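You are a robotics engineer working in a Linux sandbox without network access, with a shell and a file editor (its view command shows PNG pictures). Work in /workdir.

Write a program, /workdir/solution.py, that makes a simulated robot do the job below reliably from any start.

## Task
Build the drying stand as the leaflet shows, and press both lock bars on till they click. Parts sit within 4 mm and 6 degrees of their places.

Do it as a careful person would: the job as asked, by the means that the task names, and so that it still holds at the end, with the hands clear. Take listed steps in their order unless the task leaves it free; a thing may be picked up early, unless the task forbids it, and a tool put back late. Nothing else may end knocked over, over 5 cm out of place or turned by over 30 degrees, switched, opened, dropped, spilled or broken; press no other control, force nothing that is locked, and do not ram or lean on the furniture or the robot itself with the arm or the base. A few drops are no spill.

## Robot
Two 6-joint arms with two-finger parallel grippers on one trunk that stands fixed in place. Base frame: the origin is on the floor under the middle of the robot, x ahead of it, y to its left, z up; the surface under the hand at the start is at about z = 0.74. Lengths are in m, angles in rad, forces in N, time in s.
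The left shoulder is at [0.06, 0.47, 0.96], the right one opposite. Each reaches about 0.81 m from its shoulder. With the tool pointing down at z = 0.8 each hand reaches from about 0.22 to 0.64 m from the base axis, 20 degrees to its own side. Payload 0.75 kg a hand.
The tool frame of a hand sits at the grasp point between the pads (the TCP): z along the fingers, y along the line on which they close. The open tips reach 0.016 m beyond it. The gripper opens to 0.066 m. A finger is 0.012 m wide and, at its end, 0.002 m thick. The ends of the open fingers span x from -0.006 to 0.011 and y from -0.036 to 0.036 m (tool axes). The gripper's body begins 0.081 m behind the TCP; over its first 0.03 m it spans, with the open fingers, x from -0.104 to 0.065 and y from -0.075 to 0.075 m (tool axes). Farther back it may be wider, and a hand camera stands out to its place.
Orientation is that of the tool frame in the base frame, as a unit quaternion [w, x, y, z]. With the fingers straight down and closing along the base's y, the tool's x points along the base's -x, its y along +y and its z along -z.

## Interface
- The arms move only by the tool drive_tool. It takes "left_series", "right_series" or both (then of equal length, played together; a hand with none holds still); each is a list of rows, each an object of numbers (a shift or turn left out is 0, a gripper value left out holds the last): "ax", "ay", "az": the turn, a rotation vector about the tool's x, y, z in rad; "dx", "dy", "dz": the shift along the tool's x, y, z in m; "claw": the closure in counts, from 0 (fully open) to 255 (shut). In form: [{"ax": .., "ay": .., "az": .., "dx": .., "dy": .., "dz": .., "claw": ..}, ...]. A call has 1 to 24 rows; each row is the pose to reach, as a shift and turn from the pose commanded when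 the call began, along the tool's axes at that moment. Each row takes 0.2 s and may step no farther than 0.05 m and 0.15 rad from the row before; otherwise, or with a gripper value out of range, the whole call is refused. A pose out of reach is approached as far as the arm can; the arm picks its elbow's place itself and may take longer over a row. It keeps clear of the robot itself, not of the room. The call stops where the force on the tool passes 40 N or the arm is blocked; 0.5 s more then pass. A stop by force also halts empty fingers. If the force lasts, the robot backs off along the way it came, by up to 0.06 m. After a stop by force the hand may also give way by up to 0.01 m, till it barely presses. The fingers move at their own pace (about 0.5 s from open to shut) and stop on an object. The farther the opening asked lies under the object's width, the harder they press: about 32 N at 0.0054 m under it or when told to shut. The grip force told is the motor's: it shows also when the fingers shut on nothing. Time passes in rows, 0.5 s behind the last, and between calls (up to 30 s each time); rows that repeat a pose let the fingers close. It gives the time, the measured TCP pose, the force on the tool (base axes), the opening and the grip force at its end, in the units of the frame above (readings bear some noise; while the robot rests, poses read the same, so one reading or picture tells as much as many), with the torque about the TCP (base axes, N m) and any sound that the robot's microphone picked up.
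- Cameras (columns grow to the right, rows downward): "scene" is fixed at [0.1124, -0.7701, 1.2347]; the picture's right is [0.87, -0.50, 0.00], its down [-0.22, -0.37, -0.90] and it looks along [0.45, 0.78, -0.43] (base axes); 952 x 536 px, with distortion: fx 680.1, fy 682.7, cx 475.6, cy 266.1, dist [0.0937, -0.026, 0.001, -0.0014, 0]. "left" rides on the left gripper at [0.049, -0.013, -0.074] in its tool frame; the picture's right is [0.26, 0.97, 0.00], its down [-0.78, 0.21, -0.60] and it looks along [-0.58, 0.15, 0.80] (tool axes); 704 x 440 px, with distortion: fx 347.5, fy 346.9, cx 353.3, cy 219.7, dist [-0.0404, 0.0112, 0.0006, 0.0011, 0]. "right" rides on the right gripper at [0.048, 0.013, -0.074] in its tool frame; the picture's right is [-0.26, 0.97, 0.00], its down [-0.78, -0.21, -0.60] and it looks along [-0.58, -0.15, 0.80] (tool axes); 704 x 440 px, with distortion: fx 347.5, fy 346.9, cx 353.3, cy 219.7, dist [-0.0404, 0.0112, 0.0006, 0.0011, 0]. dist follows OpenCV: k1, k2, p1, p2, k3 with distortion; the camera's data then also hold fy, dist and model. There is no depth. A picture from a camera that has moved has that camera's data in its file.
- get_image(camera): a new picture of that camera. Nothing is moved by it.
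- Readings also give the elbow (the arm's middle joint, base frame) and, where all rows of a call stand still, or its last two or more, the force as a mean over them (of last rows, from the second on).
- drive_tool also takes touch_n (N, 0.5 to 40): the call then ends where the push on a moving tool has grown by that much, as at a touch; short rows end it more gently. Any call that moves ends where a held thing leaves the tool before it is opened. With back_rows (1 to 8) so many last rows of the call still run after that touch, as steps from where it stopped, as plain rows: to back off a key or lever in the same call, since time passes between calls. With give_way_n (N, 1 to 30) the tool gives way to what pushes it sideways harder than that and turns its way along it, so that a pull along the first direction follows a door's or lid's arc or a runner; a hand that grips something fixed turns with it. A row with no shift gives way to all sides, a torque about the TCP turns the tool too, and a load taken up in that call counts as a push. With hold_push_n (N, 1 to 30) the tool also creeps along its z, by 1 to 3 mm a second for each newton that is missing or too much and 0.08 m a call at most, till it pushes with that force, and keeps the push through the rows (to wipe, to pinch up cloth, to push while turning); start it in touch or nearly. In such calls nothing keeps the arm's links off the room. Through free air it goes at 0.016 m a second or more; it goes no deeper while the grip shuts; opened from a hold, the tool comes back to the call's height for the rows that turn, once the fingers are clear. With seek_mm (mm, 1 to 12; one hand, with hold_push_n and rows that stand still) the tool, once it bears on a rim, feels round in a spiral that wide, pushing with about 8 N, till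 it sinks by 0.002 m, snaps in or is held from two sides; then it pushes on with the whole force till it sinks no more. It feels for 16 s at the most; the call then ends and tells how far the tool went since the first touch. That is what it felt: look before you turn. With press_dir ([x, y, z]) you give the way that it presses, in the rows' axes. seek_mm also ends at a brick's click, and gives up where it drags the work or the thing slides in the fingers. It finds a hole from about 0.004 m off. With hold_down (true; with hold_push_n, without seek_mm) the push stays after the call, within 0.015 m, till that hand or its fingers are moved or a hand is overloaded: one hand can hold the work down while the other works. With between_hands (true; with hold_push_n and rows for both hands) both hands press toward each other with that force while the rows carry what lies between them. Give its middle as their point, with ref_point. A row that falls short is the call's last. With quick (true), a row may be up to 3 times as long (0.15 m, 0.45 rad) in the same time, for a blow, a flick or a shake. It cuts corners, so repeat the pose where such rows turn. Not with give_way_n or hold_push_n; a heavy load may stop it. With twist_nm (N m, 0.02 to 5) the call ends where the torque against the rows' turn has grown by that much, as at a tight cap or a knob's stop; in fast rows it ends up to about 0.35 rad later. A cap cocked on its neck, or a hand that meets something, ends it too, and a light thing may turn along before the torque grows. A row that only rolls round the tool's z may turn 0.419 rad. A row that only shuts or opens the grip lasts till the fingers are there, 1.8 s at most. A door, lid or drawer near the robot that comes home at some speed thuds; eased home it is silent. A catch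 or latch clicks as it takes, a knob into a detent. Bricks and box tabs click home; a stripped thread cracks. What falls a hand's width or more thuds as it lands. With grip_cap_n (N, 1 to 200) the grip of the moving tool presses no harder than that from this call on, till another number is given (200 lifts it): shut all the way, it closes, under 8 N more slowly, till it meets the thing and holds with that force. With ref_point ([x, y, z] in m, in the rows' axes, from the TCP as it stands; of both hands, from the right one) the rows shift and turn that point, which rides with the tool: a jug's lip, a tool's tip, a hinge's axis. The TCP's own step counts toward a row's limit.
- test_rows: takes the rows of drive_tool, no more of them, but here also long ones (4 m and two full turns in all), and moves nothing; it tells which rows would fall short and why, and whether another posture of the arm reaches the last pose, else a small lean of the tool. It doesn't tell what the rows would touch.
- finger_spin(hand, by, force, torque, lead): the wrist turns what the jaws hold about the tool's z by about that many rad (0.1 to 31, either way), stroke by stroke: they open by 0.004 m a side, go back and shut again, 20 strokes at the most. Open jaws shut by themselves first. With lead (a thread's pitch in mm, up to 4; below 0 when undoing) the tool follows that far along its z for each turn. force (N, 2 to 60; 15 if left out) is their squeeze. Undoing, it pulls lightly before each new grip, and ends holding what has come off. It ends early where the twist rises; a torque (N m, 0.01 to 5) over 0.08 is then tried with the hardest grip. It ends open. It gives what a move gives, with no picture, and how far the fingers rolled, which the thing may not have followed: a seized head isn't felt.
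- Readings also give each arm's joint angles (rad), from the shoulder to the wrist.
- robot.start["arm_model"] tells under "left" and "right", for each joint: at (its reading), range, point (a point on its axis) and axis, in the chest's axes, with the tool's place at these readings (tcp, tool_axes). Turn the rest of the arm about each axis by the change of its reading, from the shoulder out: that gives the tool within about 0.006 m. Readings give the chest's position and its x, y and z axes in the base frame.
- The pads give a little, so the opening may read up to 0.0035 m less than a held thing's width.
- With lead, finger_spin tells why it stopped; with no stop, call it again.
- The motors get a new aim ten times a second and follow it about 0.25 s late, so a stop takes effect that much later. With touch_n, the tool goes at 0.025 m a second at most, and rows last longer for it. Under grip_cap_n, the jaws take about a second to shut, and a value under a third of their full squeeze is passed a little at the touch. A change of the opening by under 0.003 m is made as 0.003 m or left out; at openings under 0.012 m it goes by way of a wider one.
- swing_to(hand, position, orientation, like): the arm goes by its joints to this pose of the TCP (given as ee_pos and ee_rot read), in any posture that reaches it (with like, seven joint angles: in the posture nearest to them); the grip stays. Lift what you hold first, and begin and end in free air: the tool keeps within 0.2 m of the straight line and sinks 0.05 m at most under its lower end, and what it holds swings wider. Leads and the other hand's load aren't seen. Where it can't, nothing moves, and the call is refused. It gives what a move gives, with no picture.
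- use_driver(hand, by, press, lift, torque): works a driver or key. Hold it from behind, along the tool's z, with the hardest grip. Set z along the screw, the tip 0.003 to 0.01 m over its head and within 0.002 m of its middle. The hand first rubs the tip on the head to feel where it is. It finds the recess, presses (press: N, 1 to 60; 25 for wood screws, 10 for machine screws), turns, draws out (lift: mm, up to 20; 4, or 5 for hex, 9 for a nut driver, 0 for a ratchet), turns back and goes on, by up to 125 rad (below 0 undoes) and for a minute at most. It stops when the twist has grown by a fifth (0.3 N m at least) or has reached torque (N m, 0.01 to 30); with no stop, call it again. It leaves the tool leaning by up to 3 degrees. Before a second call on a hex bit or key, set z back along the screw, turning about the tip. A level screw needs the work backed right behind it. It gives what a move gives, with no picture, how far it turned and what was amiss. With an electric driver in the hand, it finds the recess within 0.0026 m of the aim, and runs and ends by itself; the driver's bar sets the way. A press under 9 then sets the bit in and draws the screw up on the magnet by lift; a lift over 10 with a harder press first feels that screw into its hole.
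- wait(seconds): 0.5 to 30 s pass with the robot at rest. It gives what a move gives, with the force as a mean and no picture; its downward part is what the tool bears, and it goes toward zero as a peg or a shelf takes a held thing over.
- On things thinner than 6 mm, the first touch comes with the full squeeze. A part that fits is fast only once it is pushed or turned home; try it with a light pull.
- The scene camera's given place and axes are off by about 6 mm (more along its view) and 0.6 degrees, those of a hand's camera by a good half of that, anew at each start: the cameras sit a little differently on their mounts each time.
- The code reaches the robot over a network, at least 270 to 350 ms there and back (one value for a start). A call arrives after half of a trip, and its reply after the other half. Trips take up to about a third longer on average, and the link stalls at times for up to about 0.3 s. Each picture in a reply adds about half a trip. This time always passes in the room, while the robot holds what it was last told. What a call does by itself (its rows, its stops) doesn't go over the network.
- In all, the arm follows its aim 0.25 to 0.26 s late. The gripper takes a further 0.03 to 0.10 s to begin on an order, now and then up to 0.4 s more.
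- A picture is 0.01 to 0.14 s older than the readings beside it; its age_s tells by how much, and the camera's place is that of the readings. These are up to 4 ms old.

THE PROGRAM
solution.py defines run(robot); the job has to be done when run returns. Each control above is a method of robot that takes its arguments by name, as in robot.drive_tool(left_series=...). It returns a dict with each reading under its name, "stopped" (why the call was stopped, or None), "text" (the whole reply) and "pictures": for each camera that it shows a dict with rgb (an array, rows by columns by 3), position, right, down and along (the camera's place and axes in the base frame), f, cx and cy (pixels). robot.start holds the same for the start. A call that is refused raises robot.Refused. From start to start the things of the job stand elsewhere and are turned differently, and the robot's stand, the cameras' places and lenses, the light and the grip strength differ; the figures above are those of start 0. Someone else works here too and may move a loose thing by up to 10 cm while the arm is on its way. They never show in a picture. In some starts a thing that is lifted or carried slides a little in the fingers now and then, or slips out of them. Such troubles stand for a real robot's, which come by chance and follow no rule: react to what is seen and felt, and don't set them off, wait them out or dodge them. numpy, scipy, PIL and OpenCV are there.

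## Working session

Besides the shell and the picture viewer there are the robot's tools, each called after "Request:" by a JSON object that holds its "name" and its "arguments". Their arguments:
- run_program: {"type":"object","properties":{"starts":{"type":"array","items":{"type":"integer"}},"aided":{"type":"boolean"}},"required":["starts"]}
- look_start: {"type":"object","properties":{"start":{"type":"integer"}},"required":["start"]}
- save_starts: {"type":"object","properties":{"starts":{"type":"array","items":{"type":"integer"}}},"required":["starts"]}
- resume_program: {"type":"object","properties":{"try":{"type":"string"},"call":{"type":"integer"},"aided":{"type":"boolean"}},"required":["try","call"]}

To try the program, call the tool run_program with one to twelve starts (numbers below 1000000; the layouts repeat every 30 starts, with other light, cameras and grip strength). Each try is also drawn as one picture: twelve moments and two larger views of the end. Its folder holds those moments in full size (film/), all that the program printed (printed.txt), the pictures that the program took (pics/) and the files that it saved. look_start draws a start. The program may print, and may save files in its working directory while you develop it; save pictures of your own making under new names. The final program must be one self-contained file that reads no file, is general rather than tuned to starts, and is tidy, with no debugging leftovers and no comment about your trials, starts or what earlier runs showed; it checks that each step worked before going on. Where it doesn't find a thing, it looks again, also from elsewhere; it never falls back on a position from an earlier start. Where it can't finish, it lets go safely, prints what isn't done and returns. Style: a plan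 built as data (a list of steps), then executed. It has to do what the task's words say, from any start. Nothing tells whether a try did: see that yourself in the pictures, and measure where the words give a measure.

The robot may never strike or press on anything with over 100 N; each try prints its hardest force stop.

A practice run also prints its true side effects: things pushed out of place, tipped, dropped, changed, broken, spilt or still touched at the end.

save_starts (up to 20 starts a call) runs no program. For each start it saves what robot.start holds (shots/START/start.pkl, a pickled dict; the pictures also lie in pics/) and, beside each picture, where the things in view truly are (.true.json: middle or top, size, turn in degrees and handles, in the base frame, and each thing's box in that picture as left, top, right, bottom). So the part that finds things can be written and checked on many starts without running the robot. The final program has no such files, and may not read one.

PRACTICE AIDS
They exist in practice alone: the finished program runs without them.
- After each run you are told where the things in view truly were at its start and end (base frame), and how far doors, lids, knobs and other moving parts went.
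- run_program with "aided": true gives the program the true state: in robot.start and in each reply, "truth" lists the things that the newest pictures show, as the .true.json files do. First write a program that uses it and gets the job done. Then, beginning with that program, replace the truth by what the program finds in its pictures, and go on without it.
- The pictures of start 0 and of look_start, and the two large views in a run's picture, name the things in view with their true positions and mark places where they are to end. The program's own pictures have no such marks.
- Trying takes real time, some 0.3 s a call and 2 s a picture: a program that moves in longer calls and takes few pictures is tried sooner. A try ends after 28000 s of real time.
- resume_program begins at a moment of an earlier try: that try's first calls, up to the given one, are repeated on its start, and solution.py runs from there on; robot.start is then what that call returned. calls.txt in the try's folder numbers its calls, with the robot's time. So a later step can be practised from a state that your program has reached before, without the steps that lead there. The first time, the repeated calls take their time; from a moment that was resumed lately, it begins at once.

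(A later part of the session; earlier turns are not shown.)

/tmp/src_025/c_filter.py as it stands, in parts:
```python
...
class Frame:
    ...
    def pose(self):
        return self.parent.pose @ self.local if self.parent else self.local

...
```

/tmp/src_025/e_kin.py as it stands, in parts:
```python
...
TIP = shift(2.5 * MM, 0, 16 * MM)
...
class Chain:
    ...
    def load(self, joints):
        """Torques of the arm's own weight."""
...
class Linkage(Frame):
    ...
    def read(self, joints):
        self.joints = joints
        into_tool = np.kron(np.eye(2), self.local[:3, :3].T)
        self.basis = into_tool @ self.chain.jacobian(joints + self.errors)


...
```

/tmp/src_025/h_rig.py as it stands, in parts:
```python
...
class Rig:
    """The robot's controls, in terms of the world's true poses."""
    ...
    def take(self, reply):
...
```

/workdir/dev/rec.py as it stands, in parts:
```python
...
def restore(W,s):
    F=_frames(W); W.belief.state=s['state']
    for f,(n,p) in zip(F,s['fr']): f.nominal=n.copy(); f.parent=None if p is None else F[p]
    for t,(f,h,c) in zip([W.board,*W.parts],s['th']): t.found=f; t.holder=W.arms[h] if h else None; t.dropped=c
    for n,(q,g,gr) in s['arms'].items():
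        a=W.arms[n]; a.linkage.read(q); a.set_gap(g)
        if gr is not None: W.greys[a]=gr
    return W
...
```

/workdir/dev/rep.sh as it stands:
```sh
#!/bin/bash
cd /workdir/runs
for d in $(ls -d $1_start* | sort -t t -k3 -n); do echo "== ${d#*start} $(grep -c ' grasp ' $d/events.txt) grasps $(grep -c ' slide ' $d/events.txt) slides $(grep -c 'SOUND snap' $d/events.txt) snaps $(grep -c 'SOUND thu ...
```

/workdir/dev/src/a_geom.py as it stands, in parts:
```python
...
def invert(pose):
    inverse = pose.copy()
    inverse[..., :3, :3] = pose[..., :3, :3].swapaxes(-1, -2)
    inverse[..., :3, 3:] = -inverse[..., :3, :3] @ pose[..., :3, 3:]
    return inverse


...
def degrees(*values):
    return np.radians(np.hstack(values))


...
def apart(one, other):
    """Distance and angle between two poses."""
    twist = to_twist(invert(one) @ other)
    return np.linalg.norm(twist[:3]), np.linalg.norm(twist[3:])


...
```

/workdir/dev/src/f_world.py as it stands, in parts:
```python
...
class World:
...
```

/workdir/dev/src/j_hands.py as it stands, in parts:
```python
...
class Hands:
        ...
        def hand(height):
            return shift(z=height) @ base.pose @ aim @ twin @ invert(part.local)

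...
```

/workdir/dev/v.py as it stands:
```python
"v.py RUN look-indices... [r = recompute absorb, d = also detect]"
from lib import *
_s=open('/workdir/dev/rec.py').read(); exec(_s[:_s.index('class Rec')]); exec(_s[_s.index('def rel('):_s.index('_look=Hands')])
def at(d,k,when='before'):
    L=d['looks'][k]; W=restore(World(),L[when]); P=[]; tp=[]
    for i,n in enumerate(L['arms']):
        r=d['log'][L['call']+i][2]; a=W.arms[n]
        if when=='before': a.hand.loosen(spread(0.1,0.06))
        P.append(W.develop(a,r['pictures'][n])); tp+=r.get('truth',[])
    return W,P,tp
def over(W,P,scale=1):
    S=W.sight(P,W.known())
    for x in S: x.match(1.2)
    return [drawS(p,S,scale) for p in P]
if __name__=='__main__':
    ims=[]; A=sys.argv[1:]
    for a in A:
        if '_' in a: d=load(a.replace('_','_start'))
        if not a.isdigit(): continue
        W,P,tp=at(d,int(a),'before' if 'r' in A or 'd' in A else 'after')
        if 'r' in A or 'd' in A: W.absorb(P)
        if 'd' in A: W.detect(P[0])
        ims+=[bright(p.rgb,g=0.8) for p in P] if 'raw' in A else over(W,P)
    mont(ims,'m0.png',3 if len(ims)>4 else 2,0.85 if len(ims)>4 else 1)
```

Request:
{"name": "run_program", "arguments": {"starts": [0,2,7,24,9,15,19,21,23,28], "aided": true}}

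```text
start 0: the program ran to its end; ended at 1234 s after 489 calls; force stops 0; side effects: none; picture: runs/026_start0/film.png
truly, at the start (base frame, m): bamboo stand base middle [0.583, -0.09, 0.758], turned -90.0 degrees; drip tray middle [0.418, -0.09, 0.76], turned -88.0 degrees; stand upright middle [0.425, -0.298, 0.752], turned 2.0 degrees; stand upright middle [0.621, -0.298, 0.752], turned 2.0 degrees; bamboo rail middle [0.503, 0.169, 0.756], turned 0.0 degrees; bamboo rail middle [0.503, 0.135, 0.756], turned 0.0 degrees; bamboo rail middle [0.503, 0.101, 0.756], turned 0.0 degrees; bamboo rail middle [0.503, 0.067, 0.756], turned 0.0 degrees; lock bar middle [0.418, 0.026, 0.753], turned -90.0 degrees; lock bar middle [0.418, -0.206, 0.753], turned -90.0 degrees; yellow t-shirt middle [0.571, 0.349, 0.772], its own corners (two of the hem, then the upper outer ends) [[0.492, 0.345, 0.741], [0.564, 0.353, 0.741], [0.62, 0.251, 0.741], [0.516, 0.426, 0.741]], the middle of its top edge [0.655, 0.327, 0.745], 20% lying open; stand parts board middle [0.523, -0.09, 0.748], turned -90.0 degrees
truly, at the end (base frame, m): bamboo stand base middle [0.534, -0.08, 0.758], turned -114.0 degrees; drip tray middle [0.534, -0.081, 0.779], turned -113.0 degrees; stand upright middle [0.575, 0.011, 0.834], turned 66.0 degrees; stand upright middle [0.494, -0.173, 0.834], turned 66.0 degrees; bamboo rail middle [0.491, -0.059, 0.9], turned -114.0 degrees; bamboo rail middle [0.52, -0.072, 0.9], turned -114.0 degrees; bamboo rail middle [0.55, -0.085, 0.9], turned -114.0 degrees; bamboo rail middle [0.579, -0.098, 0.9], turned 66.0 degrees; lock bar middle [0.575, 0.011, 0.917], turned -114.0 degrees; lock bar middle [0.493, -0.174, 0.916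], turned 66.0 degrees; yellow t-shirt middle [0.571, 0.349, 0.772], its own corners (two of the hem, then the upper outer ends) [[0.492, 0.345, 0.741], [0.564, 0.353, 0.741], [0.62, 0.251, 0.741], [0.516, 0.426, 0.741]], the middle of its top edge [0.655, 0.327, 0.745], 20% lying open
truly, parts that move: blue mailer right inner wall turns from 90 (shut) to 0 (open) degrees: 0 at the start, 0 to 0 on the way, 0 at the end

start 2: the program ran to its end; ended at 1335 s after 516 calls; force stops 0; side effects: none; picture: runs/026_start2/film.png
truly, at the start (base frame, m): bamboo stand base middle [0.483, -0.04, 0.758], turned -90.0 degrees; drip tray middle [0.318, -0.04, 0.76], turned -88.0 degrees; stand upright middle [0.326, -0.248, 0.752], turned 2.0 degrees; stand upright middle [0.522, -0.248, 0.752], turned 2.0 degrees; bamboo rail middle [0.403, 0.219, 0.756], turned 0.0 degrees; bamboo rail middle [0.403, 0.185, 0.756], turned 0.0 degrees; bamboo rail middle [0.403, 0.151, 0.756], turned 0.0 degrees; bamboo rail middle [0.403, 0.117, 0.756], turned 0.0 degrees; lock bar middle [0.318, 0.076, 0.753], turned -90.0 degrees; lock bar middle [0.318, -0.156, 0.753], turned -90.0 degrees; stand parts board middle [0.423, -0.04, 0.748], turned -90.0 degrees; yellow t-shirt middle [0.471, 0.4, 0.772], its own corners (two of the hem, then the upper outer ends) [[0.392, 0.395, 0.741], [0.464, 0.404, 0.741], [0.52, 0.301, 0.741], [0.416, 0.476, 0.741]], the middle of its top edge [0.555, 0.377, 0.745], 20% lying open
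truly, at the end (base frame, m): bamboo stand base middle [0.483, -0.039, 0.758], turned -90.0 degrees; drip tray middle [0.483, -0.039, 0.779], turned -90.0 degrees; stand upright middle [0.483, -0.139, 0.834], turned 90.0 degrees; stand upright middle [0.483, 0.06, 0.835], turned -90.0 degrees; bamboo rail middle [0.531, -0.039, 0.9], turned 90.0 degrees; bamboo rail middle [0.435, -0.038, 0.9], turned -90.0 degrees; bamboo rail middle [0.467, -0.039, 0.9], turned 90.0 degrees; bamboo rail middle [0.499, -0.041, 0.9], turned -90.0 degrees; lock bar middle [0.483, 0.06, 0.916], turned -90.0 degrees; lock bar middle [0.483, -0.139, 0.916], turned -90.0 degrees; yellow t-shirt middle [0.471, 0.4, 0.772], its own corners (two of the hem, then the upper outer ends) [[0.392, 0.395, 0.741], [0.464, 0.404, 0.741], [0.52, 0.301, 0.741], [0.416, 0.476, 0.741]], the middle of its top edge [0.555, 0.377, 0.745], 20% lying open

start 7: the program ran to its end; ended at 1112 s after 433 calls; force stops 0; side effects: none; picture: runs/026_start7/film.png
truly, at the start (base frame, m): bamboo stand base middle [0.483, -0.14, 0.758], turned -90.0 degrees; drip tray middle [0.318, -0.14, 0.76], turned -88.0 degrees; stand upright middle [0.326, -0.348, 0.752], turned 2.0 degrees; stand upright middle [0.522, -0.348, 0.752], turned 2.0 degrees; bamboo rail middle [0.403, 0.119, 0.756], turned 0.0 degrees; bamboo rail middle [0.403, 0.085, 0.756], turned 0.0 degrees; bamboo rail middle [0.403, 0.051, 0.756], turned 0.0 degrees; bamboo rail middle [0.403, 0.017, 0.756], turned 0.0 degrees; lock bar middle [0.318, -0.024, 0.753], turned -90.0 degrees; lock bar middle [0.318, -0.256, 0.753], turned -90.0 degrees; stand parts board middle [0.423, -0.14, 0.748], turned -90.0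 degrees; yellow t-shirt middle [0.471, 0.3, 0.772], its own corners (two of the hem, then the upper outer ends) [[0.392, 0.295, 0.741], [0.464, 0.304, 0.741], [0.52, 0.201, 0.741], [0.416, 0.376, 0.741]], the middle of its top edge [0.555, 0.277, 0.745], 20% lying open
truly, at the end (base frame, m): bamboo stand base middle [0.483, -0.14, 0.758], turned -90.0 degrees; drip tray middle [0.483, -0.139, 0.779], turned 90.0 degrees; stand upright middle [0.483, -0.04, 0.835], turned 90.0 degrees; stand upright middle [0.483, -0.24, 0.834], turned 90.0 degrees; bamboo rail middle [0.435, -0.139, 0.9], turned -90.0 degrees; bamboo rail middle [0.499, -0.14, 0.9], turned 90.0 degrees; bamboo rail middle [0.531, -0.141, 0.9], turned 90.0 degrees; bamboo rail middle [0.467, -0.139, 0.9], turned 90.0 degrees; lock bar middle [0.483, -0.039, 0.916], turned 90.0 degrees; lock bar middle [0.483, -0.24, 0.916], turned 90.0 degrees; yellow t-shirt middle [0.471, 0.3, 0.772], its own corners (two of the hem, then the upper outer ends) [[0.392, 0.295, 0.741], [0.464, 0.304, 0.741], [0.52, 0.201, 0.741], [0.416, 0.376, 0.741]], the middle of its top edge [0.555, 0.277, 0.745], 20% lying open; stand parts board middle [0.423, -0.14, 0.748], turned -90.0 degrees; folded yellow t-shirt middle [0.498, 0.561, 0.771], turned -89.0 degrees; folded yellow t-shirt middle [0.508, 0.565, 0.75], turned -91.0 degrees
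truly, parts that move: blue mailer right inner wall turns from 90 (shut) to 0 (open) degrees: 0 at the start, 0 to 0 on the way, 0 at the end

start 24: the program ran to its end; ended at 1241 s after 519 calls; force stops 0; side effects: none; picture: runs/026_start24/film.png
truly, at the start (base frame, m): bamboo stand base middle [0.483, 0.06, 0.758], turned -90.0 degrees; drip tray middle [0.318, 0.06, 0.76], turned -88.0 degrees; stand upright middle [0.325, -0.148, 0.752], turned 2.0 degrees; stand upright middle [0.521, -0.148, 0.752], turned 2.0 degrees; bamboo rail middle [0.403, 0.319, 0.756], turned 0.0 degrees; bamboo rail middle [0.403, 0.285, 0.756], turned 0.0 degrees; bamboo rail middle [0.403, 0.251, 0.756], turned 0.0 degrees; bamboo rail middle [0.403, 0.217, 0.756], turned 0.0 degrees; lock bar middle [0.318, 0.176, 0.753], turned -90.0 degrees; lock bar middle [0.318, -0.056, 0.753], turned -90.0 degrees; stand parts board middle [0.423, 0.06, 0.748], turned -90.0 degrees; yellow t-shirt middle [0.471, 0.499, 0.772], its own corners (two of the hem, then the upper outer ends) [[0.392, 0.495, 0.741], [0.464, 0.503, 0.741], [0.52, 0.401, 0.741], [0.416, 0.576, 0.741]], the middle of its top edge [0.555, 0.477, 0.745], 20% lying open; drying stand leaflet middle [0.75, 0.07, 0.873], turned -91.0 degrees
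truly, at the end (base frame, m): bamboo stand base middle [0.483, 0.06, 0.758], turned -90.0 degrees; drip tray middle [0.483, 0.06, 0.779], turned -90.0 degrees; stand upright middle [0.483, -0.04, 0.834], turned 90.0 degrees; stand upright middle [0.483, 0.16, 0.834], turned -90.0 degrees; bamboo rail middle [0.499, 0.059, 0.9], turned 90.0 degrees; bamboo rail middle [0.531, 0.058, 0.9], turned 90.0 degrees; bamboo rail middle [0.467, 0.06, 0.9], turned 90.0 degrees; bamboo rail middle [0.435, 0.059, 0.9], turned -90.0 degrees; lock bar middle [0.483, -0.04, 0.916], turned -90.0 degrees; lock bar middle [0.483, 0.16, 0.916], turned -90.0 degrees; yellow t-shirt middle [0.471, 0.499, 0.772], its own corners (two of the hem, then the upper outer ends) [[0.392, 0.495, 0.741], [0.464, 0.503, 0.741], [0.52, 0.401, 0.741], [0.416, 0.576, 0.741]], the middle of its top edge [0.555, 0.477, 0.745], 20% lying open; stand parts board middle [0.423, 0.06, 0.748], turned -90.0 degrees

start 9: the program ran to its end; ended at 1492 s after 584 calls; force stops 0; side effects: none; picture: runs/026_start9/film.png
truly, at the start (base frame, m): bamboo stand base middle [0.483, -0.04, 0.758], turned -90.0 degrees; drip tray middle [0.318, -0.04, 0.76], turned -88.0 degrees; stand upright middle [0.325, -0.248, 0.752], turned 2.0 degrees; stand upright middle [0.521, -0.248, 0.752], turned 2.0 degrees; bamboo rail middle [0.403, 0.219, 0.756], turned 0.0 degrees; bamboo rail middle [0.403, 0.185, 0.756], turned 0.0 degrees; bamboo rail middle [0.403, 0.151, 0.756], turned 0.0 degrees; bamboo rail middle [0.403, 0.117, 0.756], turned 0.0 degrees; lock bar middle [0.318, 0.076, 0.753], turned -90.0 degrees; lock bar middle [0.318, -0.156, 0.753], turned -90.0 degrees;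 stand parts board middle [0.423, -0.04, 0.748], turned -90.0 degrees; yellow t-shirt middle [0.471, 0.399, 0.772], its own corners (two of the hem, then the upper outer ends) [[0.392, 0.395, 0.741], [0.464, 0.403, 0.741], [0.52, 0.301, 0.741], [0.416, 0.476, 0.741]], the middle of its top edge [0.555, 0.377, 0.745], 20% lying open; drying stand leaflet middle [0.753, 0.051, 0.873], turned -95.0 degrees
truly, at the end (base frame, m): bamboo stand base middle [0.483, -0.04, 0.758], turned -90.0 degrees; drip tray middle [0.482, -0.04, 0.779], turned -90.0 degrees; stand upright middle [0.483, -0.14, 0.834], turned 90.0 degrees; stand upright middle [0.483, 0.06, 0.834], turned -90.0 degrees; bamboo rail middle [0.531, -0.041, 0.9], turned 90.0 degrees; bamboo rail middle [0.467, -0.039, 0.9], turned -90.0 degrees; bamboo rail middle [0.435, -0.04, 0.9], turned -90.0 degrees; bamboo rail middle [0.499, -0.041, 0.9], turned 90.0 degrees; lock bar middle [0.483, 0.06, 0.916], turned -90.0 degrees; lock bar middle [0.483, -0.14, 0.916], turned -90.0 degrees; yellow t-shirt middle [0.471, 0.399, 0.772], its own corners (two of the hem, then the upper outer ends) [[0.392, 0.395, 0.741], [0.464, 0.403, 0.741], [0.52, 0.301, 0.741], [0.416, 0.476, 0.741]], the middle of its top edge [0.555, 0.377, 0.745], 20% lying open
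truly, parts that move: blue mailer right front ear turns from 90 (shut) to 0 (open) degrees: -0 at the start, -0 to -0 on the way, -0 at the end; blue mailer right outer wall turns from 90 (shut) to 0 (open) degrees: 0 at the start, 0 to 0 on the way, 0 at the end; blue mailer right inner wall turns from 90 (shut) to 0 (open) degrees: 0 at the start, 0 to 0 on the way, 0 at the end

start 15: the program ran to its end; ended at 1313 s after 518 calls; force stops 0; side effects: none; picture: runs/026_start15/film.png
truly, at the start (base frame, m): bamboo stand base middle [0.483, -0.04, 0.758], turned -90.0 degrees; drip tray middle [0.318, -0.04, 0.76], turned -88.0 degrees; stand upright middle [0.325, -0.248, 0.752], turned 2.0 degrees; stand upright middle [0.521, -0.248, 0.752], turned 2.0 degrees; bamboo rail middle [0.403, 0.219, 0.756], turned 0.0 degrees; bamboo rail middle [0.403, 0.185, 0.756], turned 0.0 degrees; bamboo rail middle [0.403, 0.151, 0.756], turned 0.0 degrees; bamboo rail middle [0.403, 0.117, 0.756], turned 0.0 degrees; lock bar middle [0.318, 0.076, 0.753], turned -90.0 degrees; lock bar middle [0.318, -0.156, 0.753], turned -90.0 degrees; stand parts board middle [0.423, -0.04, 0.748], turned -90.0 degrees; yellow t-shirt middle [0.471, 0.399, 0.772], its own corners (two of the hem, then the upper outer ends) [[0.392, 0.395, 0.741], [0.464, 0.403, 0.741], [0.52, 0.301, 0.741], [0.416, 0.476, 0.741]], the middle of its top edge [0.555, 0.377, 0.745], 20% lying open; drying stand leaflet middle [0.762, -0.031, 0.873], turned -95.0 degrees
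truly, at the end (base frame, m): bamboo stand base middle [0.483, -0.04, 0.758], turned -90.0 degrees; drip tray middle [0.483, -0.04, 0.779], turned -90.0 degrees; stand upright middle [0.483, -0.14, 0.835], turned 90.0 degrees; stand upright middle [0.483, 0.061, 0.835], turned -90.0 degrees; bamboo rail middle [0.531, -0.04, 0.9], turned 90.0 degrees; bamboo rail middle [0.435, -0.042, 0.9], turned 90.0 degrees; bamboo rail middle [0.467, -0.041, 0.9], turned -90.0 degrees; bamboo rail middle [0.499, -0.041, 0.9], turned 90.0 degrees; lock bar middle [0.483, 0.061, 0.916], turned -90.0 degrees; lock bar middle [0.483, -0.14, 0.916], turned -90.0 degrees; yellow t-shirt middle [0.471, 0.399, 0.772], its own corners (two of the hem, then the upper outer ends) [[0.392, 0.395, 0.741], [0.464, 0.403, 0.741], [0.52, 0.301, 0.741], [0.416, 0.476, 0.741]], the middle of its top edge [0.555, 0.377, 0.745], 20% lying open

start 19: the program ran to its end; ended at 1185 s after 477 calls; force stops 0; side effects: none; picture: runs/026_start19/film.png
truly, at the start (base frame, m): bamboo stand base middle [0.483, -0.04, 0.758], turned -90.0 degrees; drip tray middle [0.318, -0.04, 0.76], turned -88.0 degrees; stand upright middle [0.325, -0.248, 0.752], turned 2.0 degrees; stand upright middle [0.521, -0.248, 0.752], turned 2.0 degrees; bamboo rail middle [0.403, 0.219, 0.756], turned 0.0 degrees; bamboo rail middle [0.403, 0.185, 0.756], turned 0.0 degrees; bamboo rail middle [0.403, 0.151, 0.756], turned 0.0 degrees; bamboo rail middle [0.403, 0.117, 0.756], turned 0.0 degrees; lock bar middle [0.318, 0.076, 0.753], turned -90.0 degrees; lock bar middle [0.318, -0.156, 0.753], turned -90.0 degrees; stand parts board middle [0.423, -0.04, 0.748], turned -90.0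 degrees; yellow t-shirt middle [0.471, 0.399, 0.772], its own corners (two of the hem, then the upper outer ends) [[0.392, 0.395, 0.741], [0.464, 0.403, 0.741], [0.52, 0.301, 0.741], [0.416, 0.476, 0.741]], the middle of its top edge [0.555, 0.377, 0.745], 20% lying open; drying stand leaflet middle [0.74, 0.029, 0.873], turned -91.0 degrees
truly, at the end (base frame, m): bamboo stand base middle [0.483, -0.04, 0.758], turned -90.0 degrees; drip tray middle [0.484, -0.04, 0.779], turned -90.0 degrees; stand upright middle [0.483, -0.14, 0.834], turned 90.0 degrees; stand upright middle [0.483, 0.06, 0.834], turned 90.0 degrees; bamboo rail middle [0.531, -0.04, 0.9], turned 90.0 degrees; bamboo rail middle [0.435, -0.041, 0.9], turned 90.0 degrees; bamboo rail middle [0.467, -0.04, 0.9], turned -90.0 degrees; bamboo rail middle [0.499, -0.04, 0.9], turned -90.0 degrees; lock bar middle [0.483, -0.14, 0.916], turned -90.0 degrees; lock bar middle [0.483, 0.06, 0.916], turned -90.0 degrees; yellow t-shirt middle [0.471, 0.399, 0.772], its own corners (two of the hem, then the upper outer ends) [[0.392, 0.395, 0.741], [0.464, 0.403, 0.741], [0.52, 0.301, 0.741], [0.416, 0.476, 0.741]], the middle of its top edge [0.555, 0.377, 0.745], 20% lying open

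start 21: the program ran to its end; ended at 1298 s after 523 calls; force stops 0; side effects: none; picture: runs/026_start21/film.png
truly, at the start (base frame, m): bamboo stand base middle [0.483, -0.04, 0.758], turned -90.0 degrees; drip tray middle [0.318, -0.04, 0.76], turned -88.0 degrees; stand upright middle [0.325, -0.248, 0.752], turned 2.0 degrees; stand upright middle [0.521, -0.248, 0.752], turned 2.0 degrees; bamboo rail middle [0.403, 0.219, 0.756], turned 0.0 degrees; bamboo rail middle [0.403, 0.185, 0.756], turned 0.0 degrees; bamboo rail middle [0.403, 0.151, 0.756], turned 0.0 degrees; bamboo rail middle [0.403, 0.117, 0.756], turned 0.0 degrees; lock bar middle [0.318, 0.076, 0.753], turned -90.0 degrees; lock bar middle [0.318, -0.156, 0.753], turned -90.0 degrees; stand parts board middle [0.423, -0.04, 0.748], turned -90.0 degrees; yellow t-shirt middle [0.471, 0.399, 0.772], its own corners (two of the hem, then the upper outer ends) [[0.392, 0.395, 0.741], [0.464, 0.403, 0.741], [0.52, 0.301, 0.741], [0.416, 0.476, 0.741]], the middle of its top edge [0.555, 0.377, 0.745], 20% lying open; drying stand leaflet middle [0.761, 0.003, 0.873], turned -94.0 degrees
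truly, at the end (base frame, m): bamboo stand base middle [0.483, -0.04, 0.758], turned -90.0 degrees; drip tray middle [0.482, -0.041, 0.779], turned -90.0 degrees; stand upright middle [0.483, -0.14, 0.834], turned 90.0 degrees; stand upright middle [0.483, 0.06, 0.835], turned -90.0 degrees; bamboo rail middle [0.531, -0.039, 0.9], turned 90.0 degrees; bamboo rail middle [0.435, -0.039, 0.9], turned 90.0 degrees; bamboo rail middle [0.467, -0.039, 0.9], turned 90.0 degrees; bamboo rail middle [0.499, -0.038, 0.9], turned -90.0 degrees; lock bar middle [0.483, 0.061, 0.916], turned 90.0 degrees; lock bar middle [0.483, -0.14, 0.916], turned -91.0 degrees; yellow t-shirt middle [0.471, 0.399, 0.772], its own corners (two of the hem, then the upper outer ends) [[0.392, 0.395, 0.741], [0.464, 0.403, 0.741], [0.52, 0.301, 0.741], [0.416, 0.476, 0.741]], the middle of its top edge [0.555, 0.377, 0.745], 20% lying open

start 23: the program ran to its end; ended at 1085 s after 444 calls; force stops 0; side effects: none; picture: runs/026_start23/film.png
truly, at the start (base frame, m): bamboo stand base middle [0.483, -0.14, 0.758], turned -90.0 degrees; drip tray middle [0.318, -0.14, 0.76], turned -88.0 degrees; stand upright middle [0.325, -0.348, 0.752], turned 2.0 degrees; stand upright middle [0.521, -0.348, 0.752], turned 2.0 degrees; bamboo rail middle [0.403, 0.119, 0.756], turned 0.0 degrees; bamboo rail middle [0.403, 0.085, 0.756], turned 0.0 degrees; bamboo rail middle [0.403, 0.051, 0.756], turned 0.0 degrees; bamboo rail middle [0.403, 0.017, 0.756], turned 0.0 degrees; lock bar middle [0.318, -0.024, 0.753], turned -90.0 degrees; lock bar middle [0.318, -0.256, 0.753], turned -90.0 degrees; stand parts board middle [0.423, -0.14, 0.748], turned -90.0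 degrees; yellow t-shirt middle [0.471, 0.299, 0.772], its own corners (two of the hem, then the upper outer ends) [[0.392, 0.295, 0.741], [0.464, 0.303, 0.741], [0.52, 0.201, 0.741], [0.416, 0.376, 0.741]], the middle of its top edge [0.555, 0.277, 0.745], 20% lying open
truly, at the end (base frame, m): bamboo stand base middle [0.483, -0.14, 0.758], turned -90.0 degrees; drip tray middle [0.483, -0.14, 0.779], turned -90.0 degrees; stand upright middle [0.483, -0.04, 0.834], turned 90.0 degrees; stand upright middle [0.483, -0.24, 0.834], turned 90.0 degrees; bamboo rail middle [0.435, -0.138, 0.9], turned -90.0 degrees; bamboo rail middle [0.467, -0.139, 0.9], turned 90.0 degrees; bamboo rail middle [0.499, -0.14, 0.9], turned 90.0 degrees; bamboo rail middle [0.531, -0.139, 0.9], turned 90.0 degrees; lock bar middle [0.483, -0.04, 0.916], turned 90.0 degrees; lock bar middle [0.483, -0.24, 0.916], turned -90.0 degrees; yellow t-shirt middle [0.471, 0.299, 0.772], its own corners (two of the hem, then the upper outer ends) [[0.392, 0.295, 0.741], [0.464, 0.303, 0.741], [0.52, 0.201, 0.741], [0.416, 0.376, 0.741]], the middle of its top edge [0.555, 0.277, 0.745], 20% lying open; stand parts board middle [0.423, -0.14, 0.748], turned -90.0 degrees; folded yellow t-shirt middle [0.498, 0.56, 0.771], turned -89.0 degrees; folded yellow t-shirt middle [0.508, 0.564, 0.75], turned -91.0 degrees
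truly, parts that move: blue mailer right inner wall turns from 90 (shut) to 0 (open) degrees: 0 at the start, 0 to 0 on the way, 0 at the end

start 28: the program ran to its end; ended at 1356 s after 543 calls; force stops 0; side effects: none; picture: runs/026_start28/film.png
truly, at the start (base frame, m): bamboo stand base middle [0.483, -0.04, 0.758], turned -90.0 degrees; drip tray middle [0.318, -0.04, 0.76], turned -88.0 degrees; stand upright middle [0.325, -0.248, 0.752], turned 2.0 degrees; stand upright middle [0.521, -0.248, 0.752], turned 2.0 degrees; bamboo rail middle [0.403, 0.219, 0.756], turned 0.0 degrees; bamboo rail middle [0.403, 0.185, 0.756], turned 0.0 degrees; bamboo rail middle [0.403, 0.151, 0.756], turned 0.0 degrees; bamboo rail middle [0.403, 0.117, 0.756], turned 0.0 degrees; lock bar middle [0.318, 0.076, 0.753], turned -90.0 degrees; lock bar middle [0.318, -0.156, 0.753], turned -90.0 degrees; yellow t-shirt middle [0.471, 0.399, 0.772], its own corners (two of the hem, then the upper outer ends) [[0.392, 0.395, 0.741], [0.464, 0.403, 0.741], [0.52, 0.301, 0.741], [0.416, 0.476, 0.741]], the middle of its top edge [0.555, 0.377, 0.745], 20% lying open; stand parts board middle [0.423, -0.04, 0.748], turned -90.0 degrees
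truly, at the end (base frame, m): bamboo stand base middle [0.483, -0.04, 0.758], turned -90.0 degrees; drip tray middle [0.483, -0.039, 0.779], turned -90.0 degrees; stand upright middle [0.483, -0.142, 0.835], turned 90.0 degrees; stand upright middle [0.483, 0.06, 0.834], turned -90.0 degrees; bamboo rail middle [0.531, -0.044, 0.9], turned 90.0 degrees; bamboo rail middle [0.435, -0.043, 0.9], turned -90.0 degrees; bamboo rail middle [0.467, -0.043, 0.9], turned -90.0 degrees; bamboo rail middle [0.499, -0.043, 0.9], turned 90.0 degrees; lock bar middle [0.483, 0.06, 0.916], turned 90.0 degrees; lock bar middle [0.482, -0.144, 0.917], turned -90.0 degrees; yellow t-shirt middle [0.471, 0.399, 0.772], its own corners (two of the hem, then the upper outer ends) [[0.392, 0.395, 0.741], [0.464, 0.403, 0.741], [0.52, 0.301, 0.741], [0.416, 0.476, 0.741]], the middle of its top edge [0.555, 0.377, 0.745], 20% lying open
```

```bash
cd /workdir/dev; cp -r src /tmp/src_026; ./rep.sh 026 30 | grep -v "between the fingers"; grep -c HOLES ../runs/026_*/events.txt | tr '\n' ' '; tail -22 ../runs/026_start28/events.txt | cut -c1-330
```

```text
== 0 17 grasps 0 slides 1 snaps 1 thuds Not done: press bo c489 L100 t1234
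      1 lay the tray into the base: the tray is not where it was
      1 inject bar
      1 inject bar
      1 Not done: press both lock bars till they click
== 2 18 grasps 1 slides 2 snaps 3 thuds The stand is built c516 L118 t1334
      1 lay rail 1 into its notches: the rail is not where it was
      1 inject rail
      1 inject bar
      1 inject bar
== 7 13 grasps 1 slides 2 snaps 2 thuds The stand is built c433 L93 t1112
      1 inject rail
      1 inject bar
      1 inject bar
== 9 23 grasps 0 slides 2 snaps 0 thuds The stand is built c584 L134 t1492
      1 inject rail
      5 lay rail 2 into its notches: the rail is not where it was
      1 set lock bar 1 on its pegs: the bar is not where it was
      1 inject bar
      1 inject bar
      1 set lock bar 2 on its pegs: the bar is not where it was
== 15 17 grasps 1 slides 2 snaps 3 thuds The stand is built c518 L115 t1313
      1 inject upright
      1 inject rail
      1 inject rail
      1 inject bar
      1 inject bar
== 19 14 grasps 0 slides 2 snaps 2 thuds The stand is built c477 L105 t1185
      1 inject upright
      1 inject bar
      1 inject bar
== 21 17 grasps 1 slides 2 snaps 2 thuds The stand is built c523 L116 t1298
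      1 inject rail
      1 inject bar
      1 inject bar
== 23 13 grasps 0 slides 2 snaps 1 thuds The stand is built c444 L96 t1085
      1 lay the tray into the base: the tray is not where it was
      1 inject bar
      1 inject bar
== 24 16 grasps 2 slides 2 snaps 1 thuds The stand is built c519 L113 t1241
      1 inject rail
      1 inject rail
      1 inject bar
      1 inject bar
== 28 18 grasps 0 slides 1 snaps 1 thuds Not done: press bo c543 L116 t1356
      1 inject upright
      1 stand upright 2 in its slot: the upright is not where it was
      1 inject rail
      1 inject rail
      1 inject bar
      1 inject bar
      1 Not done: press both lock bars till they click
../runs/026_start0/events.txt:0 ../runs/026_start15/events.txt:0 ../runs/026_start19/events.txt:1 ../runs/026_start2/events.txt:2 ../runs/026_start21/events.txt:2 ../runs/026_start23/events.txt:1 ../runs/026_start24/events.txt:0 ../runs/026_start28/events.txt:2 ../runs/026_start7/events.txt:1 ../runs/026_start9/events.txt:3 c517 L112 t1297 tap bar
c519 L112 t1299   look r 0.4s  
c520 L113 t1303     glide err [-0.   0.1  1.1] F [6. 4. 0.] gap 0.0 
c521 L113 t1305     glide err [-0.2 -0.6 -1.1] F [-3. -1.  5.] gap 0.0 
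c521 L113 t1305 press right
c525 L113 t1311 back_off right
c526 L113 t1314     glide err [-0.7 -1.   0.4] F [5. 4. 2.] gap 0.0 
c526 L113 t1314 back_off right
c527 L113 t1316     glide err [-0.5 -0.1 -0.1] F [9. 6. 6.] gap 0.0 
c527 L113 t1316 tap bar
c529 L113 t1318   look r 0.3s  
c530 L114 t1322     glide err [ 0.8 -1.  -0.3] F [4. 3. 1.] gap 0.0 
c531 L114 t1324     glide err [ 0.1 -0.2 -1.1] F [2. 1. 6.] gap 0.0 
c531 L114 t1324 press right
c535 L114 t1330 back_off right
c536 L114 t1333     glide err [-0.4 -0.4 -0. ] F [-6. -4. -4.] gap 0.0 
c536 L114 t1333 back_off right
c537 L114 t1336     glide err [0.  1.1 1.1] F [3. 1. 1.] gap 0.0 
c537 L114 t1336 examine 2
c539 L114 t1340   look r 0.6s  
c542 L115 t1351   look l 0.4s  
c543 L116 t1356 END tra[2.0 0.8 -0.1|0.4 0.0 -0.1] upr[0.5 0.1 0.5|0.2 -0.7 -0.1] upr[1.4 -0.1 -0.0|0.3 -0.2 -0.3] bar[1.6 -0.9 -0.3|0.4 -0.2 0.1] rai[-2.4 -0.9 -0.3|-0.6 -0.1 0.1] rai[-2.6 -0.7 -0.4|0.2 -0.2 -0.1] rai[-2.3 -0.5 -0.8|0.2 -0.1 -0.2] rai[-2.5 -1.0 0.0|-0.0 -0.1 -0.1]
```

```bash
cd /workdir/dev && for r in 0 28; do echo "=== $r"; grep -n "press \|SOUND snap\|pick .* bar\|HOLES\| tap " ../runs/026_start$r/events.txt | cut -c1-100; done; grep -B12 -A8 -m2 " press " ../runs/026_start28/events.txt | cut -c1-150;  tail -1 ../runs/026_start0/events.txt
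```

```text
=== 0
262:c344 L71 t855 pick left bar#4 cost 1.6 lean -38 roll 0
281:c366 L76 t915 pick right bar#5 cost 0.3 lean 15 roll -0
304:c394 L83 t1000 pick right bar#5 cost 5.9 lean 15 roll 4
324:c419 L89 t1075 pick right bar#5 cost 0.3 lean 15 roll -0
343:c443 L94 t1130 press right
344:c445 L94 t1132 SOUND snap
349:c450 L95 t1138 tap bar
353:c454 L96 t1151 press left
358:c460 L96 t1164 tap bar
362:c464 L97 t1172 press left
367:c470 L97 t1185 tap bar
372:c475 L98 t1194 press left
=== 28
291:c365 L78 t867 pick left bar#5 cost 0.7 lean -28 roll 0
316:c395 L86 t963   HOLES facing [-0.  0.  1.]
317:c395 L86 t963 pick left bar#5 cost 3.7 lean -30 roll -0
340:c424 L94 t1053   HOLES facing [-0.7 -0.7 -0. ]
341:c424 L94 t1053 pick left bar#5 cost 2.1 lean 45 roll 0
364:c451 L100 t1133 pick left bar#5 cost 0.7 lean 38 roll -0
384:c476 L105 t1190 press left
385:c478 L105 t1193 SOUND snap
390:c483 L106 t1199 pick right bar#4 cost 0.4 lean -15 roll -1
410:c505 L111 t1263 tap bar
414:c511 L112 t1285 press right
419:c517 L112 t1297 tap bar
423:c521 L113 t1305 press right
428:c527 L113 t1316 tap bar
432:c531 L114 t1324 press right
c460 L102 t1155 back_off left 0.05
c461 L102 t1158     glide err [-1.7  2.5 -2.3] F [-3.  2. -2.] gap 14.8 bar[54.2 206.1 -112.2|0.5 -0.6 89.5]
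c461 L102 t1158 insert left [0.1   0.    0.164]
c464 L102 t1172 watch right  
c467 L102 t1176   look l+r 1.0s bar5:0.84/176 bar[1.2 0.1 37.5|0.0 -0.2 0.2]
c468 L103 t1180     glide err [ 0.2 -0.5 -0.8] F [ 4. -6. -0.] gap 14.8 bar[-0.5 -0.2 14.1|0.2 -0.0 -0.0]
c470 L103 t1180   look l+r 0.8s bar5:0.82/168 bar[-0.4 -0.2 14.0|0.2 -0.2 -0.0]
c471 L104 t1184     glide err [0.6 0.3 0.4] F [ 3. -4. -1.] gap 14.8 bar[0.4 -0.6 9.9|-0.0 -0.1 0.2]
c472 L104 t1185     glide err [ 0.5 -0.1  0.4] F [ 4. -8.  0.] gap 14.8 bar[-0.1 -0.5 9.9|0.0 -0.1 0.0]
c473 L104 t1187     glide err [ 0.2 -0.9  0. ] F [ 3. -5. -1.] gap 14.8 bar[-0.9 -0.3 1.1|-0.1 -0.1 -0.1]
c475 L104 t1187   look l+r 0.8s bar5:0.83/167 bar[-0.8 -0.3 1.0|-0.1 -0.1 -0.2]
c476 L105 t1190     glide err [ 0.5 -0.1  0.7] F [ 3. -4.  7.] gap 14.8 bar[-0.0 -0.5 0.8|-0.2 -0.0 -0.1]
c476 L105 t1190 press left
c478 L105 t1193 SOUND snap
c478 L105 t1193 open_fingers left 0.026000000000000002
c480 L105 t1196 back_off left
c481 L105 t1199     glide err [ 0.3  0.1 -0.2] F [ 0.  2. -2.] gap 25.8 
c483 L105 t1199   look l+r 1.8s  
c483 L106 t1199 pick right bar#4 cost 0.4 lean -15 roll -1
c483 L106 t1199 grasp right bar#4 cost 0.4 lean -15 roll -1
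c485 L106 t1207   look r 0.4s  
--
c495 L108 t1228 TROUBLE the bar is not between the fingers
c495 L108 t1228 back_off right
c496 L108 t1231     glide err [-0.8 -0.4  1.9] F [ 2.  1. -0.] gap 0.0 
c500 L108 t1244   look r 0.9s upr2:0.19/129  LOST:bar LOST:upright
c502 L109 t1252   look r 0.5s   LOST:bar LOST:upright
c505 L110 t1263   look r 0.8s rai6:0.48/36 rai7:0.51/47  LOST:bar LOST:upright
c505 L111 t1263   FOUND tri bar[  61. -100.  164.][ 2. -1.]
c505 L111 t1263   FOUND det upright[  60. -100.    6.][90. -0.]
c505 L111 t1263 tap bar
c509 L111 t1280   look r 0.4s  
c510 L112 t1283     glide err [ 0.3  0.4 -0.2] F [7. 5. 1.] gap 0.0 
c511 L112 t1285     glide err [-0.4 -0.2 -0.8] F [ 1. -0.  5.] gap 0.0 
c511 L112 t1285 press right
c515 L112 t1291 back_off right
c516 L112 t1294     glide err [ 0.9  0.3 -0.9] F [6. 5. 2.] gap 0.0 
c516 L112 t1294 back_off right
c517 L112 t1297     glide err [-0.6  0.1 -0.5] F [ 1.  1. -1.] gap 0.0 
c517 L112 t1297 tap bar
c519 L112 t1299   look r 0.4s  
c520 L113 t1303     glide err [-0.   0.1  1.1] F [6. 4. 0.] gap 0.0 
c521 L113 t1305     glide err [-0.2 -0.6 -1.1] F [-3. -1.  5.] gap 0.0 
c489 L100 t1234 END tra[-0.5 0.8 -0.8|0.2 0.0 0.6] upr[-0.2 0.2 -0.4|0.4 0.2 -0.1] upr[-0.7 0.3 -0.4|0.5 -0.2 0.3] bar[-1.8 -1.3 -0.7|0.3 0.9 -0.1] rai[1.3 -1.5 -0.2|-0.2 0.5 -0.4] rai[1.3 -1.2 0.1|-0.1 0.4 -0.1] rai[1.0 -0.9 0.0|0.2 0.5 -0.5] rai[0.7 -1.5 -0.8|-0.0 0.4 -0.2]
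```

```bash
cd /workdir/dev && cat > /tmp/pf.py <<'E'
from v import *
for run,cs in [('026_start28',[*range(476,480),*range(510,517),*range(521,526)]),('026_start0',[*range(443,447),*range(453,460)])]:
    d=load(run)
    for c in cs:
        n,kw,r=d['log'][c]; h='left' if 'left_series' in kw else 'right'
        print(run[-3:],c,n[:5],h,np.round(r[h+'_ee_pos'],4),r[h+'_force'],r[h+'_finger_gap'],r.get('heard'),r['stopped'])
d=load('026_start28')
for k in (108,111,112,114):
    W,P,tp=at(d,k,'after')
    print(k,[(t['name'][:8],np.round(t['middle'],4).tolist()) for t in tp if t['name'] in('lock bar','stand upright')])
E
python - < /tmp/pf.py; grep -c " tap " ../runs/0[12]*_start*/events.txt | grep -v ":0"
```

```text
t28 476 drive left [0.4767 0.0617 0.9297] [2.9, -3.8, 7.3] 0.0148 None None
t28 477 drive left [0.4766 0.0618 0.9295] [1.0, -1.1, 14.0] 0.0148 None None
t28 478 drive left [0.4762 0.0622 0.9287] [2.2, -3.4, 19.3] 0.0148 snap None
t28 479 drive left [0.4759 0.0616 0.9286] [4.0, -7.0, 1.6] 0.0148 None None
t28 510 drive right [ 0.4788 -0.1437  0.946 ] [6.7, 4.8, 0.8] 0.0 None None
t28 511 drive right [ 0.4781 -0.1442  0.9393] [1.0, -0.1, 4.8] 0.0 None None
t28 512 drive right [ 0.4785 -0.1464  0.9378] [0.4, -0.4, 13.3] 0.0 None None
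t28 513 drive right [ 0.4783 -0.1481  0.9372] [5.5, 3.8, 20.2] 0.0 None None
t28 514 drive right [ 0.4785 -0.148   0.9371] [-0.8, -0.9, 20.7] 0.0 None None
t28 515 drive right [ 0.4773 -0.1468  0.9373] [7.6, 5.2, 29.5] 0.0 None None
t28 516 drive right [ 0.4682 -0.1625  1.0039] [6.2, 5.4, 2.5] 0.0 None None
t28 521 drive right [ 0.4792 -0.1448  0.9389] [-3.4, -0.8, 4.7] 0.0 None None
t28 522 drive right [ 0.4791 -0.1461  0.9371] [3.8, 2.8, 16.9] 0.0 None None
t28 523 drive right [ 0.4788 -0.1476  0.9371] [6.6, 3.5, 20.1] 0.0 None None
t28 524 drive right [ 0.4791 -0.1471  0.937 ] [1.3, 0.3, 22.7] 0.0 None None
t28 525 drive right [ 0.4798 -0.1486  0.9368] [-0.4, -0.3, 24.9] 0.0 None None
rt0 443 drive right [ 0.4897 -0.171   0.9298] [-3.6, -4.1, 4.3] 0.0148 None None
rt0 444 drive right [ 0.4894 -0.1718  0.9295] [-0.7, -2.3, 12.6] 0.0148 None None
rt0 445 drive right [ 0.4898 -0.1711  0.9285] [-1.7, -2.1, 18.2] 0.0148 snap None
rt0 446 drive right [ 0.4897 -0.1708  0.9287] [5.0, 2.8, -0.1] 0.0148 None None
rt0 453 drive left [0.5644 0.0194 0.9347] [1.2, -1.1, -1.0] 0.0 None None
rt0 454 drive left [0.5649 0.0192 0.931 ] [-6.0, 4.7, 5.5] 0.0 None None
rt0 455 drive left [0.5653 0.0202 0.93  ] [5.2, -4.0, 14.2] 0.0 None None
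rt0 456 drive left [0.5649 0.0219 0.9297] [-6.1, 5.9, 15.6] 0.0 None None
rt0 457 drive left [0.5656 0.0221 0.9295] [-0.9, 1.1, 23.0] 0.0 None None
rt0 458 drive left [0.5671 0.0254 0.9296] [-2.5, 2.9, 23.2] 0.0 None None
rt0 459 drive left [0.542  0.0673 0.9785] [2.0, -1.3, -1.8] 0.0 None None
../runs/022_start164/events.txt:1
../runs/025_start25/events.txt:1
../runs/026_start0/events.txt:3
../runs/026_start28/events.txt:3Traceback (most recent call last):
  File "<stdin>", line 10, in <module>
KeyError: 'middle'
```

```bash
cd /workdir/dev && grep -B12 -A6 " tap " ../runs/022_start164/events.txt | cut -c1-150; cat > /tmp/pf.py <<'E'
from v import *
import re
rows=[]
for f in sorted(glob.glob('../runs/02[0-6]_start*/events.txt')):
    ev=open(f).read().split('\n'); d=None
    for i,e in enumerate(ev):
        if ' press ' in e and 'TROUBLE' not in e:
            d=d or load(f.split('/')[2]); c0=int(e.split()[0][1:]); h=e.split()[-1]; c1=int(ev[i+1].split()[0][1:])
            p0=np.array(d['log'][c0][2][h+'_ee_pos']); R=[d['log'][c][2] for c in range(c0+1,c1+1)]
            tap=any(' tap ' in x for x in ev[i-6:i])
            if R: rows.append((tap,'snap' in ev[i+1],len(R),[round(r[h+'_force'][2]) for r in R],np.linalg.norm((R[-1][h+'_ee_pos']-p0)[:2])*1e3,(R[-1][h+'_ee_pos']-p0)[2]*1e3,f.split('/')[2]))
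import collections
print(collections.Counter(r[:3] for r in rows))
ok=[r for r in rows if r[1] and not r[0]]
print('force at snap',np.percentile([r[3][-1] for r in ok],[0,10,50,90,100]),'before',np.percentile([r[3][-2] for r in ok if r[2]>1],[0,10,50,90,100]),'drift',np.percentile([r[4] for r in ok],[0,10,50,90,100]))
for r in rows:
    if r[0] or not r[1] or r[2]>3 or r[4]>2.6: print(*r[:4],'%.1f %.1f'%r[4:6],r[6])
E
python - < /tmp/pf.py
```

```text
c334 L67 t748     glide err [-0.8  0.1 -0.9] F [7. 6. 1.] gap 14.9 bar[0.1 0.7 14.1|-0.1 -0.0 0.0]
c336 L67 t748   look r+l 0.4s bar5:0.77/188 bar[-0.4 0.6 13.8|-0.1 0.1 0.1]
c337 L68 t751     glide err [-0.2  0.4 -1. ] F [ 3.  2. -2.] gap 14.9 bar[0.3 0.1 8.5|-0.0 0.1 -0.1]
c338 L68 t752     glide err [-0.9 -0.1 -0.2] F [ 4.  2. -0.] gap 14.9 bar[-0.1 0.9 0.8|-0.1 0.0 -0.0]
c340 L68 t752   look r+l 0.4s bar5:0.78/183 bar[-0.3 -0.0 0.3|-0.0 0.2 0.1]
c341 L69 t755     glide err [ 0.7 -0.2 -0.5] F [4. 3. 8.] gap 14.9 bar[-0.1 -0.8 -0.5|-0.1 -0.1 -0.0]
c341 L69 t755 press right
c343 L69 t758 SOUND snap
c343 L69 t758 open_fingers right 0.026000000000000002
c345 L69 t761 back_off right
c346 L69 t764     glide err [-0.3 -0.2 -1. ] F [-1. -2. -2.] gap 26.1 
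c348 L69 t764   look r+l 0.5s  
c348 L70 t764 tap bar
c351 L70 t776   look l 0.7s upr3:0.48/58 
c352 L71 t780     glide err [-1.7  1.1  0.3] F [-4.  6. -2.] gap 0.0 
c353 L71 t782     glide err [-1.5  0.3 -0.4] F [-4.  5. -2.] gap 0.0 
c354 L71 t783     glide err [-0.7 -1.5  1.7] F [-0.  1.  8.] gap 0.0 
c354 L71 t783 press left
c356 L71 t787 SOUND snap
Counter({(False, True, 2): 50, (False, True, 1): 40, (False, True, 3): 15, (False, True, 4): 14, (True, False, 4): 6, (False, False, 4): 2, (True, True, 2): 1, (True, True, 3): 1})
force at snap [11. 14. 18. 25. 28.] before [11. 13. 15. 22. 25.] drift [0.1    0.4219 1.118  2.2688 3.0414]
False True 4 [13, 18, 22, 25] 2.1 -0.8 020_start133
False True 4 [15, 20, 25, 27] 0.7 -0.6 020_start134
False True 3 [14, 16, 23] 2.9 -1.3 020_start138
False True 3 [18, 17, 22] 3.0 -1.5 020_start143
False True 4 [16, 20, 23, 25] 2.9 -1.3 020_start145
False True 4 [14, 19, 22, 25] 2.1 -2.0 020_start145
False True 4 [14, 18, 21, 22] 2.9 -1.6 021_start155
False True 4 [15, 18, 20, 26] 2.4 -1.9 021_start159
False True 4 [13, 16, 22, 28] 2.0 -1.7 022_start163
False False 4 [14, 16, 20, 24] 0.0 -1.3 022_start164
True True 2 [15, 16] 0.9 -1.2 022_start164
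False True 4 [16, 20, 21, 25] 1.9 -1.8 022_start166
False True 4 [14, 18, 22, 25] 1.5 -1.2 022_start166
False True 4 [15, 16, 22, 24] 0.9 -1.4 022_start170
False True 1 [16] 2.7 -1.7 023_start167
False True 4 [16, 17, 25, 24] 0.8 -1.5 023_start174
False True 4 [14, 20, 21, 23] 2.1 -2.1 023_start175
False True 4 [14, 18, 20, 25] 2.7 -1.5 023_start176
False True 2 [15, 15] 3.0 -0.8 023_start182
False False 4 [14, 17, 19, 23] 1.0 -0.8 025_start2
True True 3 [14, 19, 21] 2.6 -1.5 025_start25
True False 4 [14, 16, 23, 23] 6.6 -1.4 026_start0
True False 4 [13, 18, 22, 27] 2.7 -1.3 026_start0
True False 4 [13, 16, 21, 26] 4.7 -1.4 026_start0
False True 4 [14, 18, 21, 26] 1.6 -1.9 026_start19
False True 2 [12, 15] 2.6 -1.5 026_start21
True False 4 [13, 20, 21, 30] 2.7 -2.0 026_start28
True False 4 [17, 20, 23, 25] 3.8 -2.1 026_start28
True False 4 [13, 19, 24, 27] 2.5 -2.0 026_start28
```

```bash
cd /workdir/dev && cat > /tmp/pf.py <<'E'
from v import *
rows=[]
for f in sorted(glob.glob('../runs/02[0-6]_start*/events.txt')):
    ev=open(f).read().split('\n'); d=None
    for i,e in enumerate(ev):
        if ' press ' in e and 'TROUBLE' not in e:
            d=d or load(f.split('/')[2]); c0=int(e.split()[0][1:]); h=e.split()[-1]; c1=int(ev[i+1].split()[0][1:]); L=int(e.split()[1][1:])-1
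            R=[d['log'][c][2] for c in range(c0+1,c1+1)]; tap=any(' tap ' in x for x in ev[i-6:i])
            if not R: continue
            W=restore(World(),d['looks'][L]['after']); a=W.arms[h]; Rig.take(type('r',(),dict(world=W,clicked=False))(),d['log'][c0][2])
            b=min([p for p in W.parts if p.kind=='bar'],key=lambda p:apart(p.pose,a.hand.pose)[0]); T=invert(b.pose)@a.hand.pose@TIP
            dr=(np.array(R[-1][h+'_ee_pos'])-d['log'][c0][2][h+'_ee_pos'])@b.pose[:3,:3]*1e3
            rows.append((tap,'snap' in ev[i+1],len(R),R[-1][h+'_force'][2],T[0,3]*1e3,T[1,3]*1e3,np.degrees(np.arcsin(T[0,2])),np.degrees(np.arcsin(T[1,2])),R[-1][h+'_finger_force'],*dr,f.split('/')[2]))
A=np.array([r[:-1] for r in rows],float); H=A[A[:,0]==0]
for lo,hi in [(0,3),(3,10),(10,30)]:
    m=(abs(H[:,5])>=lo)&(abs(H[:,5])<hi); print('offset',lo,hi,np.bincount(H[m,2].astype(int),minlength=5),np.percentile(H[m,3],[0,50,100]) if m.any() else '')
print('grip',np.percentile(H[:,8],[0,50,100]))
for r in rows:
    if r[0] or (r[2]>2 and abs(r[5])<10): print(r[:3],np.round(r[3:-1],1),r[-1])
E
python - < /tmp/pf.py
```

```text
offset 0 3 [ 0 33 42  0  1] [10.7 17.1 22.8]
offset 3 10 [0 0 1 0 0] [21.7 21.7 21.7]
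offset 10 30 [ 0  7  7 15 15] [13.6 22.8 28.3]
grip [19.9 32.4 33.9]
(True, True, 2) [ 16.2  -1.5   0.7 -14.2 -41.8  19.2   0.6  -0.7  -1.2] 022_start164
(False, False, 4) [22.8  0.4  1.9 -1.2 31.  33.   0.5 -0.9 -0.8] 025_start2
(True, True, 3) [20.9 -0.5  0.2 -4.8 29.6 26.5  2.5 -0.6 -1.5] 025_start25
(True, False, 4) [ 23.2   0.1  -1.1 -24.5 -36.2  24.8   6.5   0.7  -1.4] 026_start0
(True, False, 4) [ 26.8  -0.2   0.5 -23.9 -35.9  25.    2.7   0.4  -1.3] 026_start0
(True, False, 4) [ 26.   -0.7  -1.  -23.4 -36.1  24.3   4.6  -1.1  -1.4] 026_start0
(True, False, 4) [ 29.5   0.2  -0.3 -12.6   8.9  23.7   2.7  -0.6  -2. ] 026_start28
(True, False, 4) [ 24.9   0.6  -0.2 -12.4   6.9  22.4   3.8   0.8  -2. ] 026_start28
(True, False, 4) [ 27.1   0.2   0.1 -12.4   7.3  23.    2.5  -0.   -2. ] 026_start28
```

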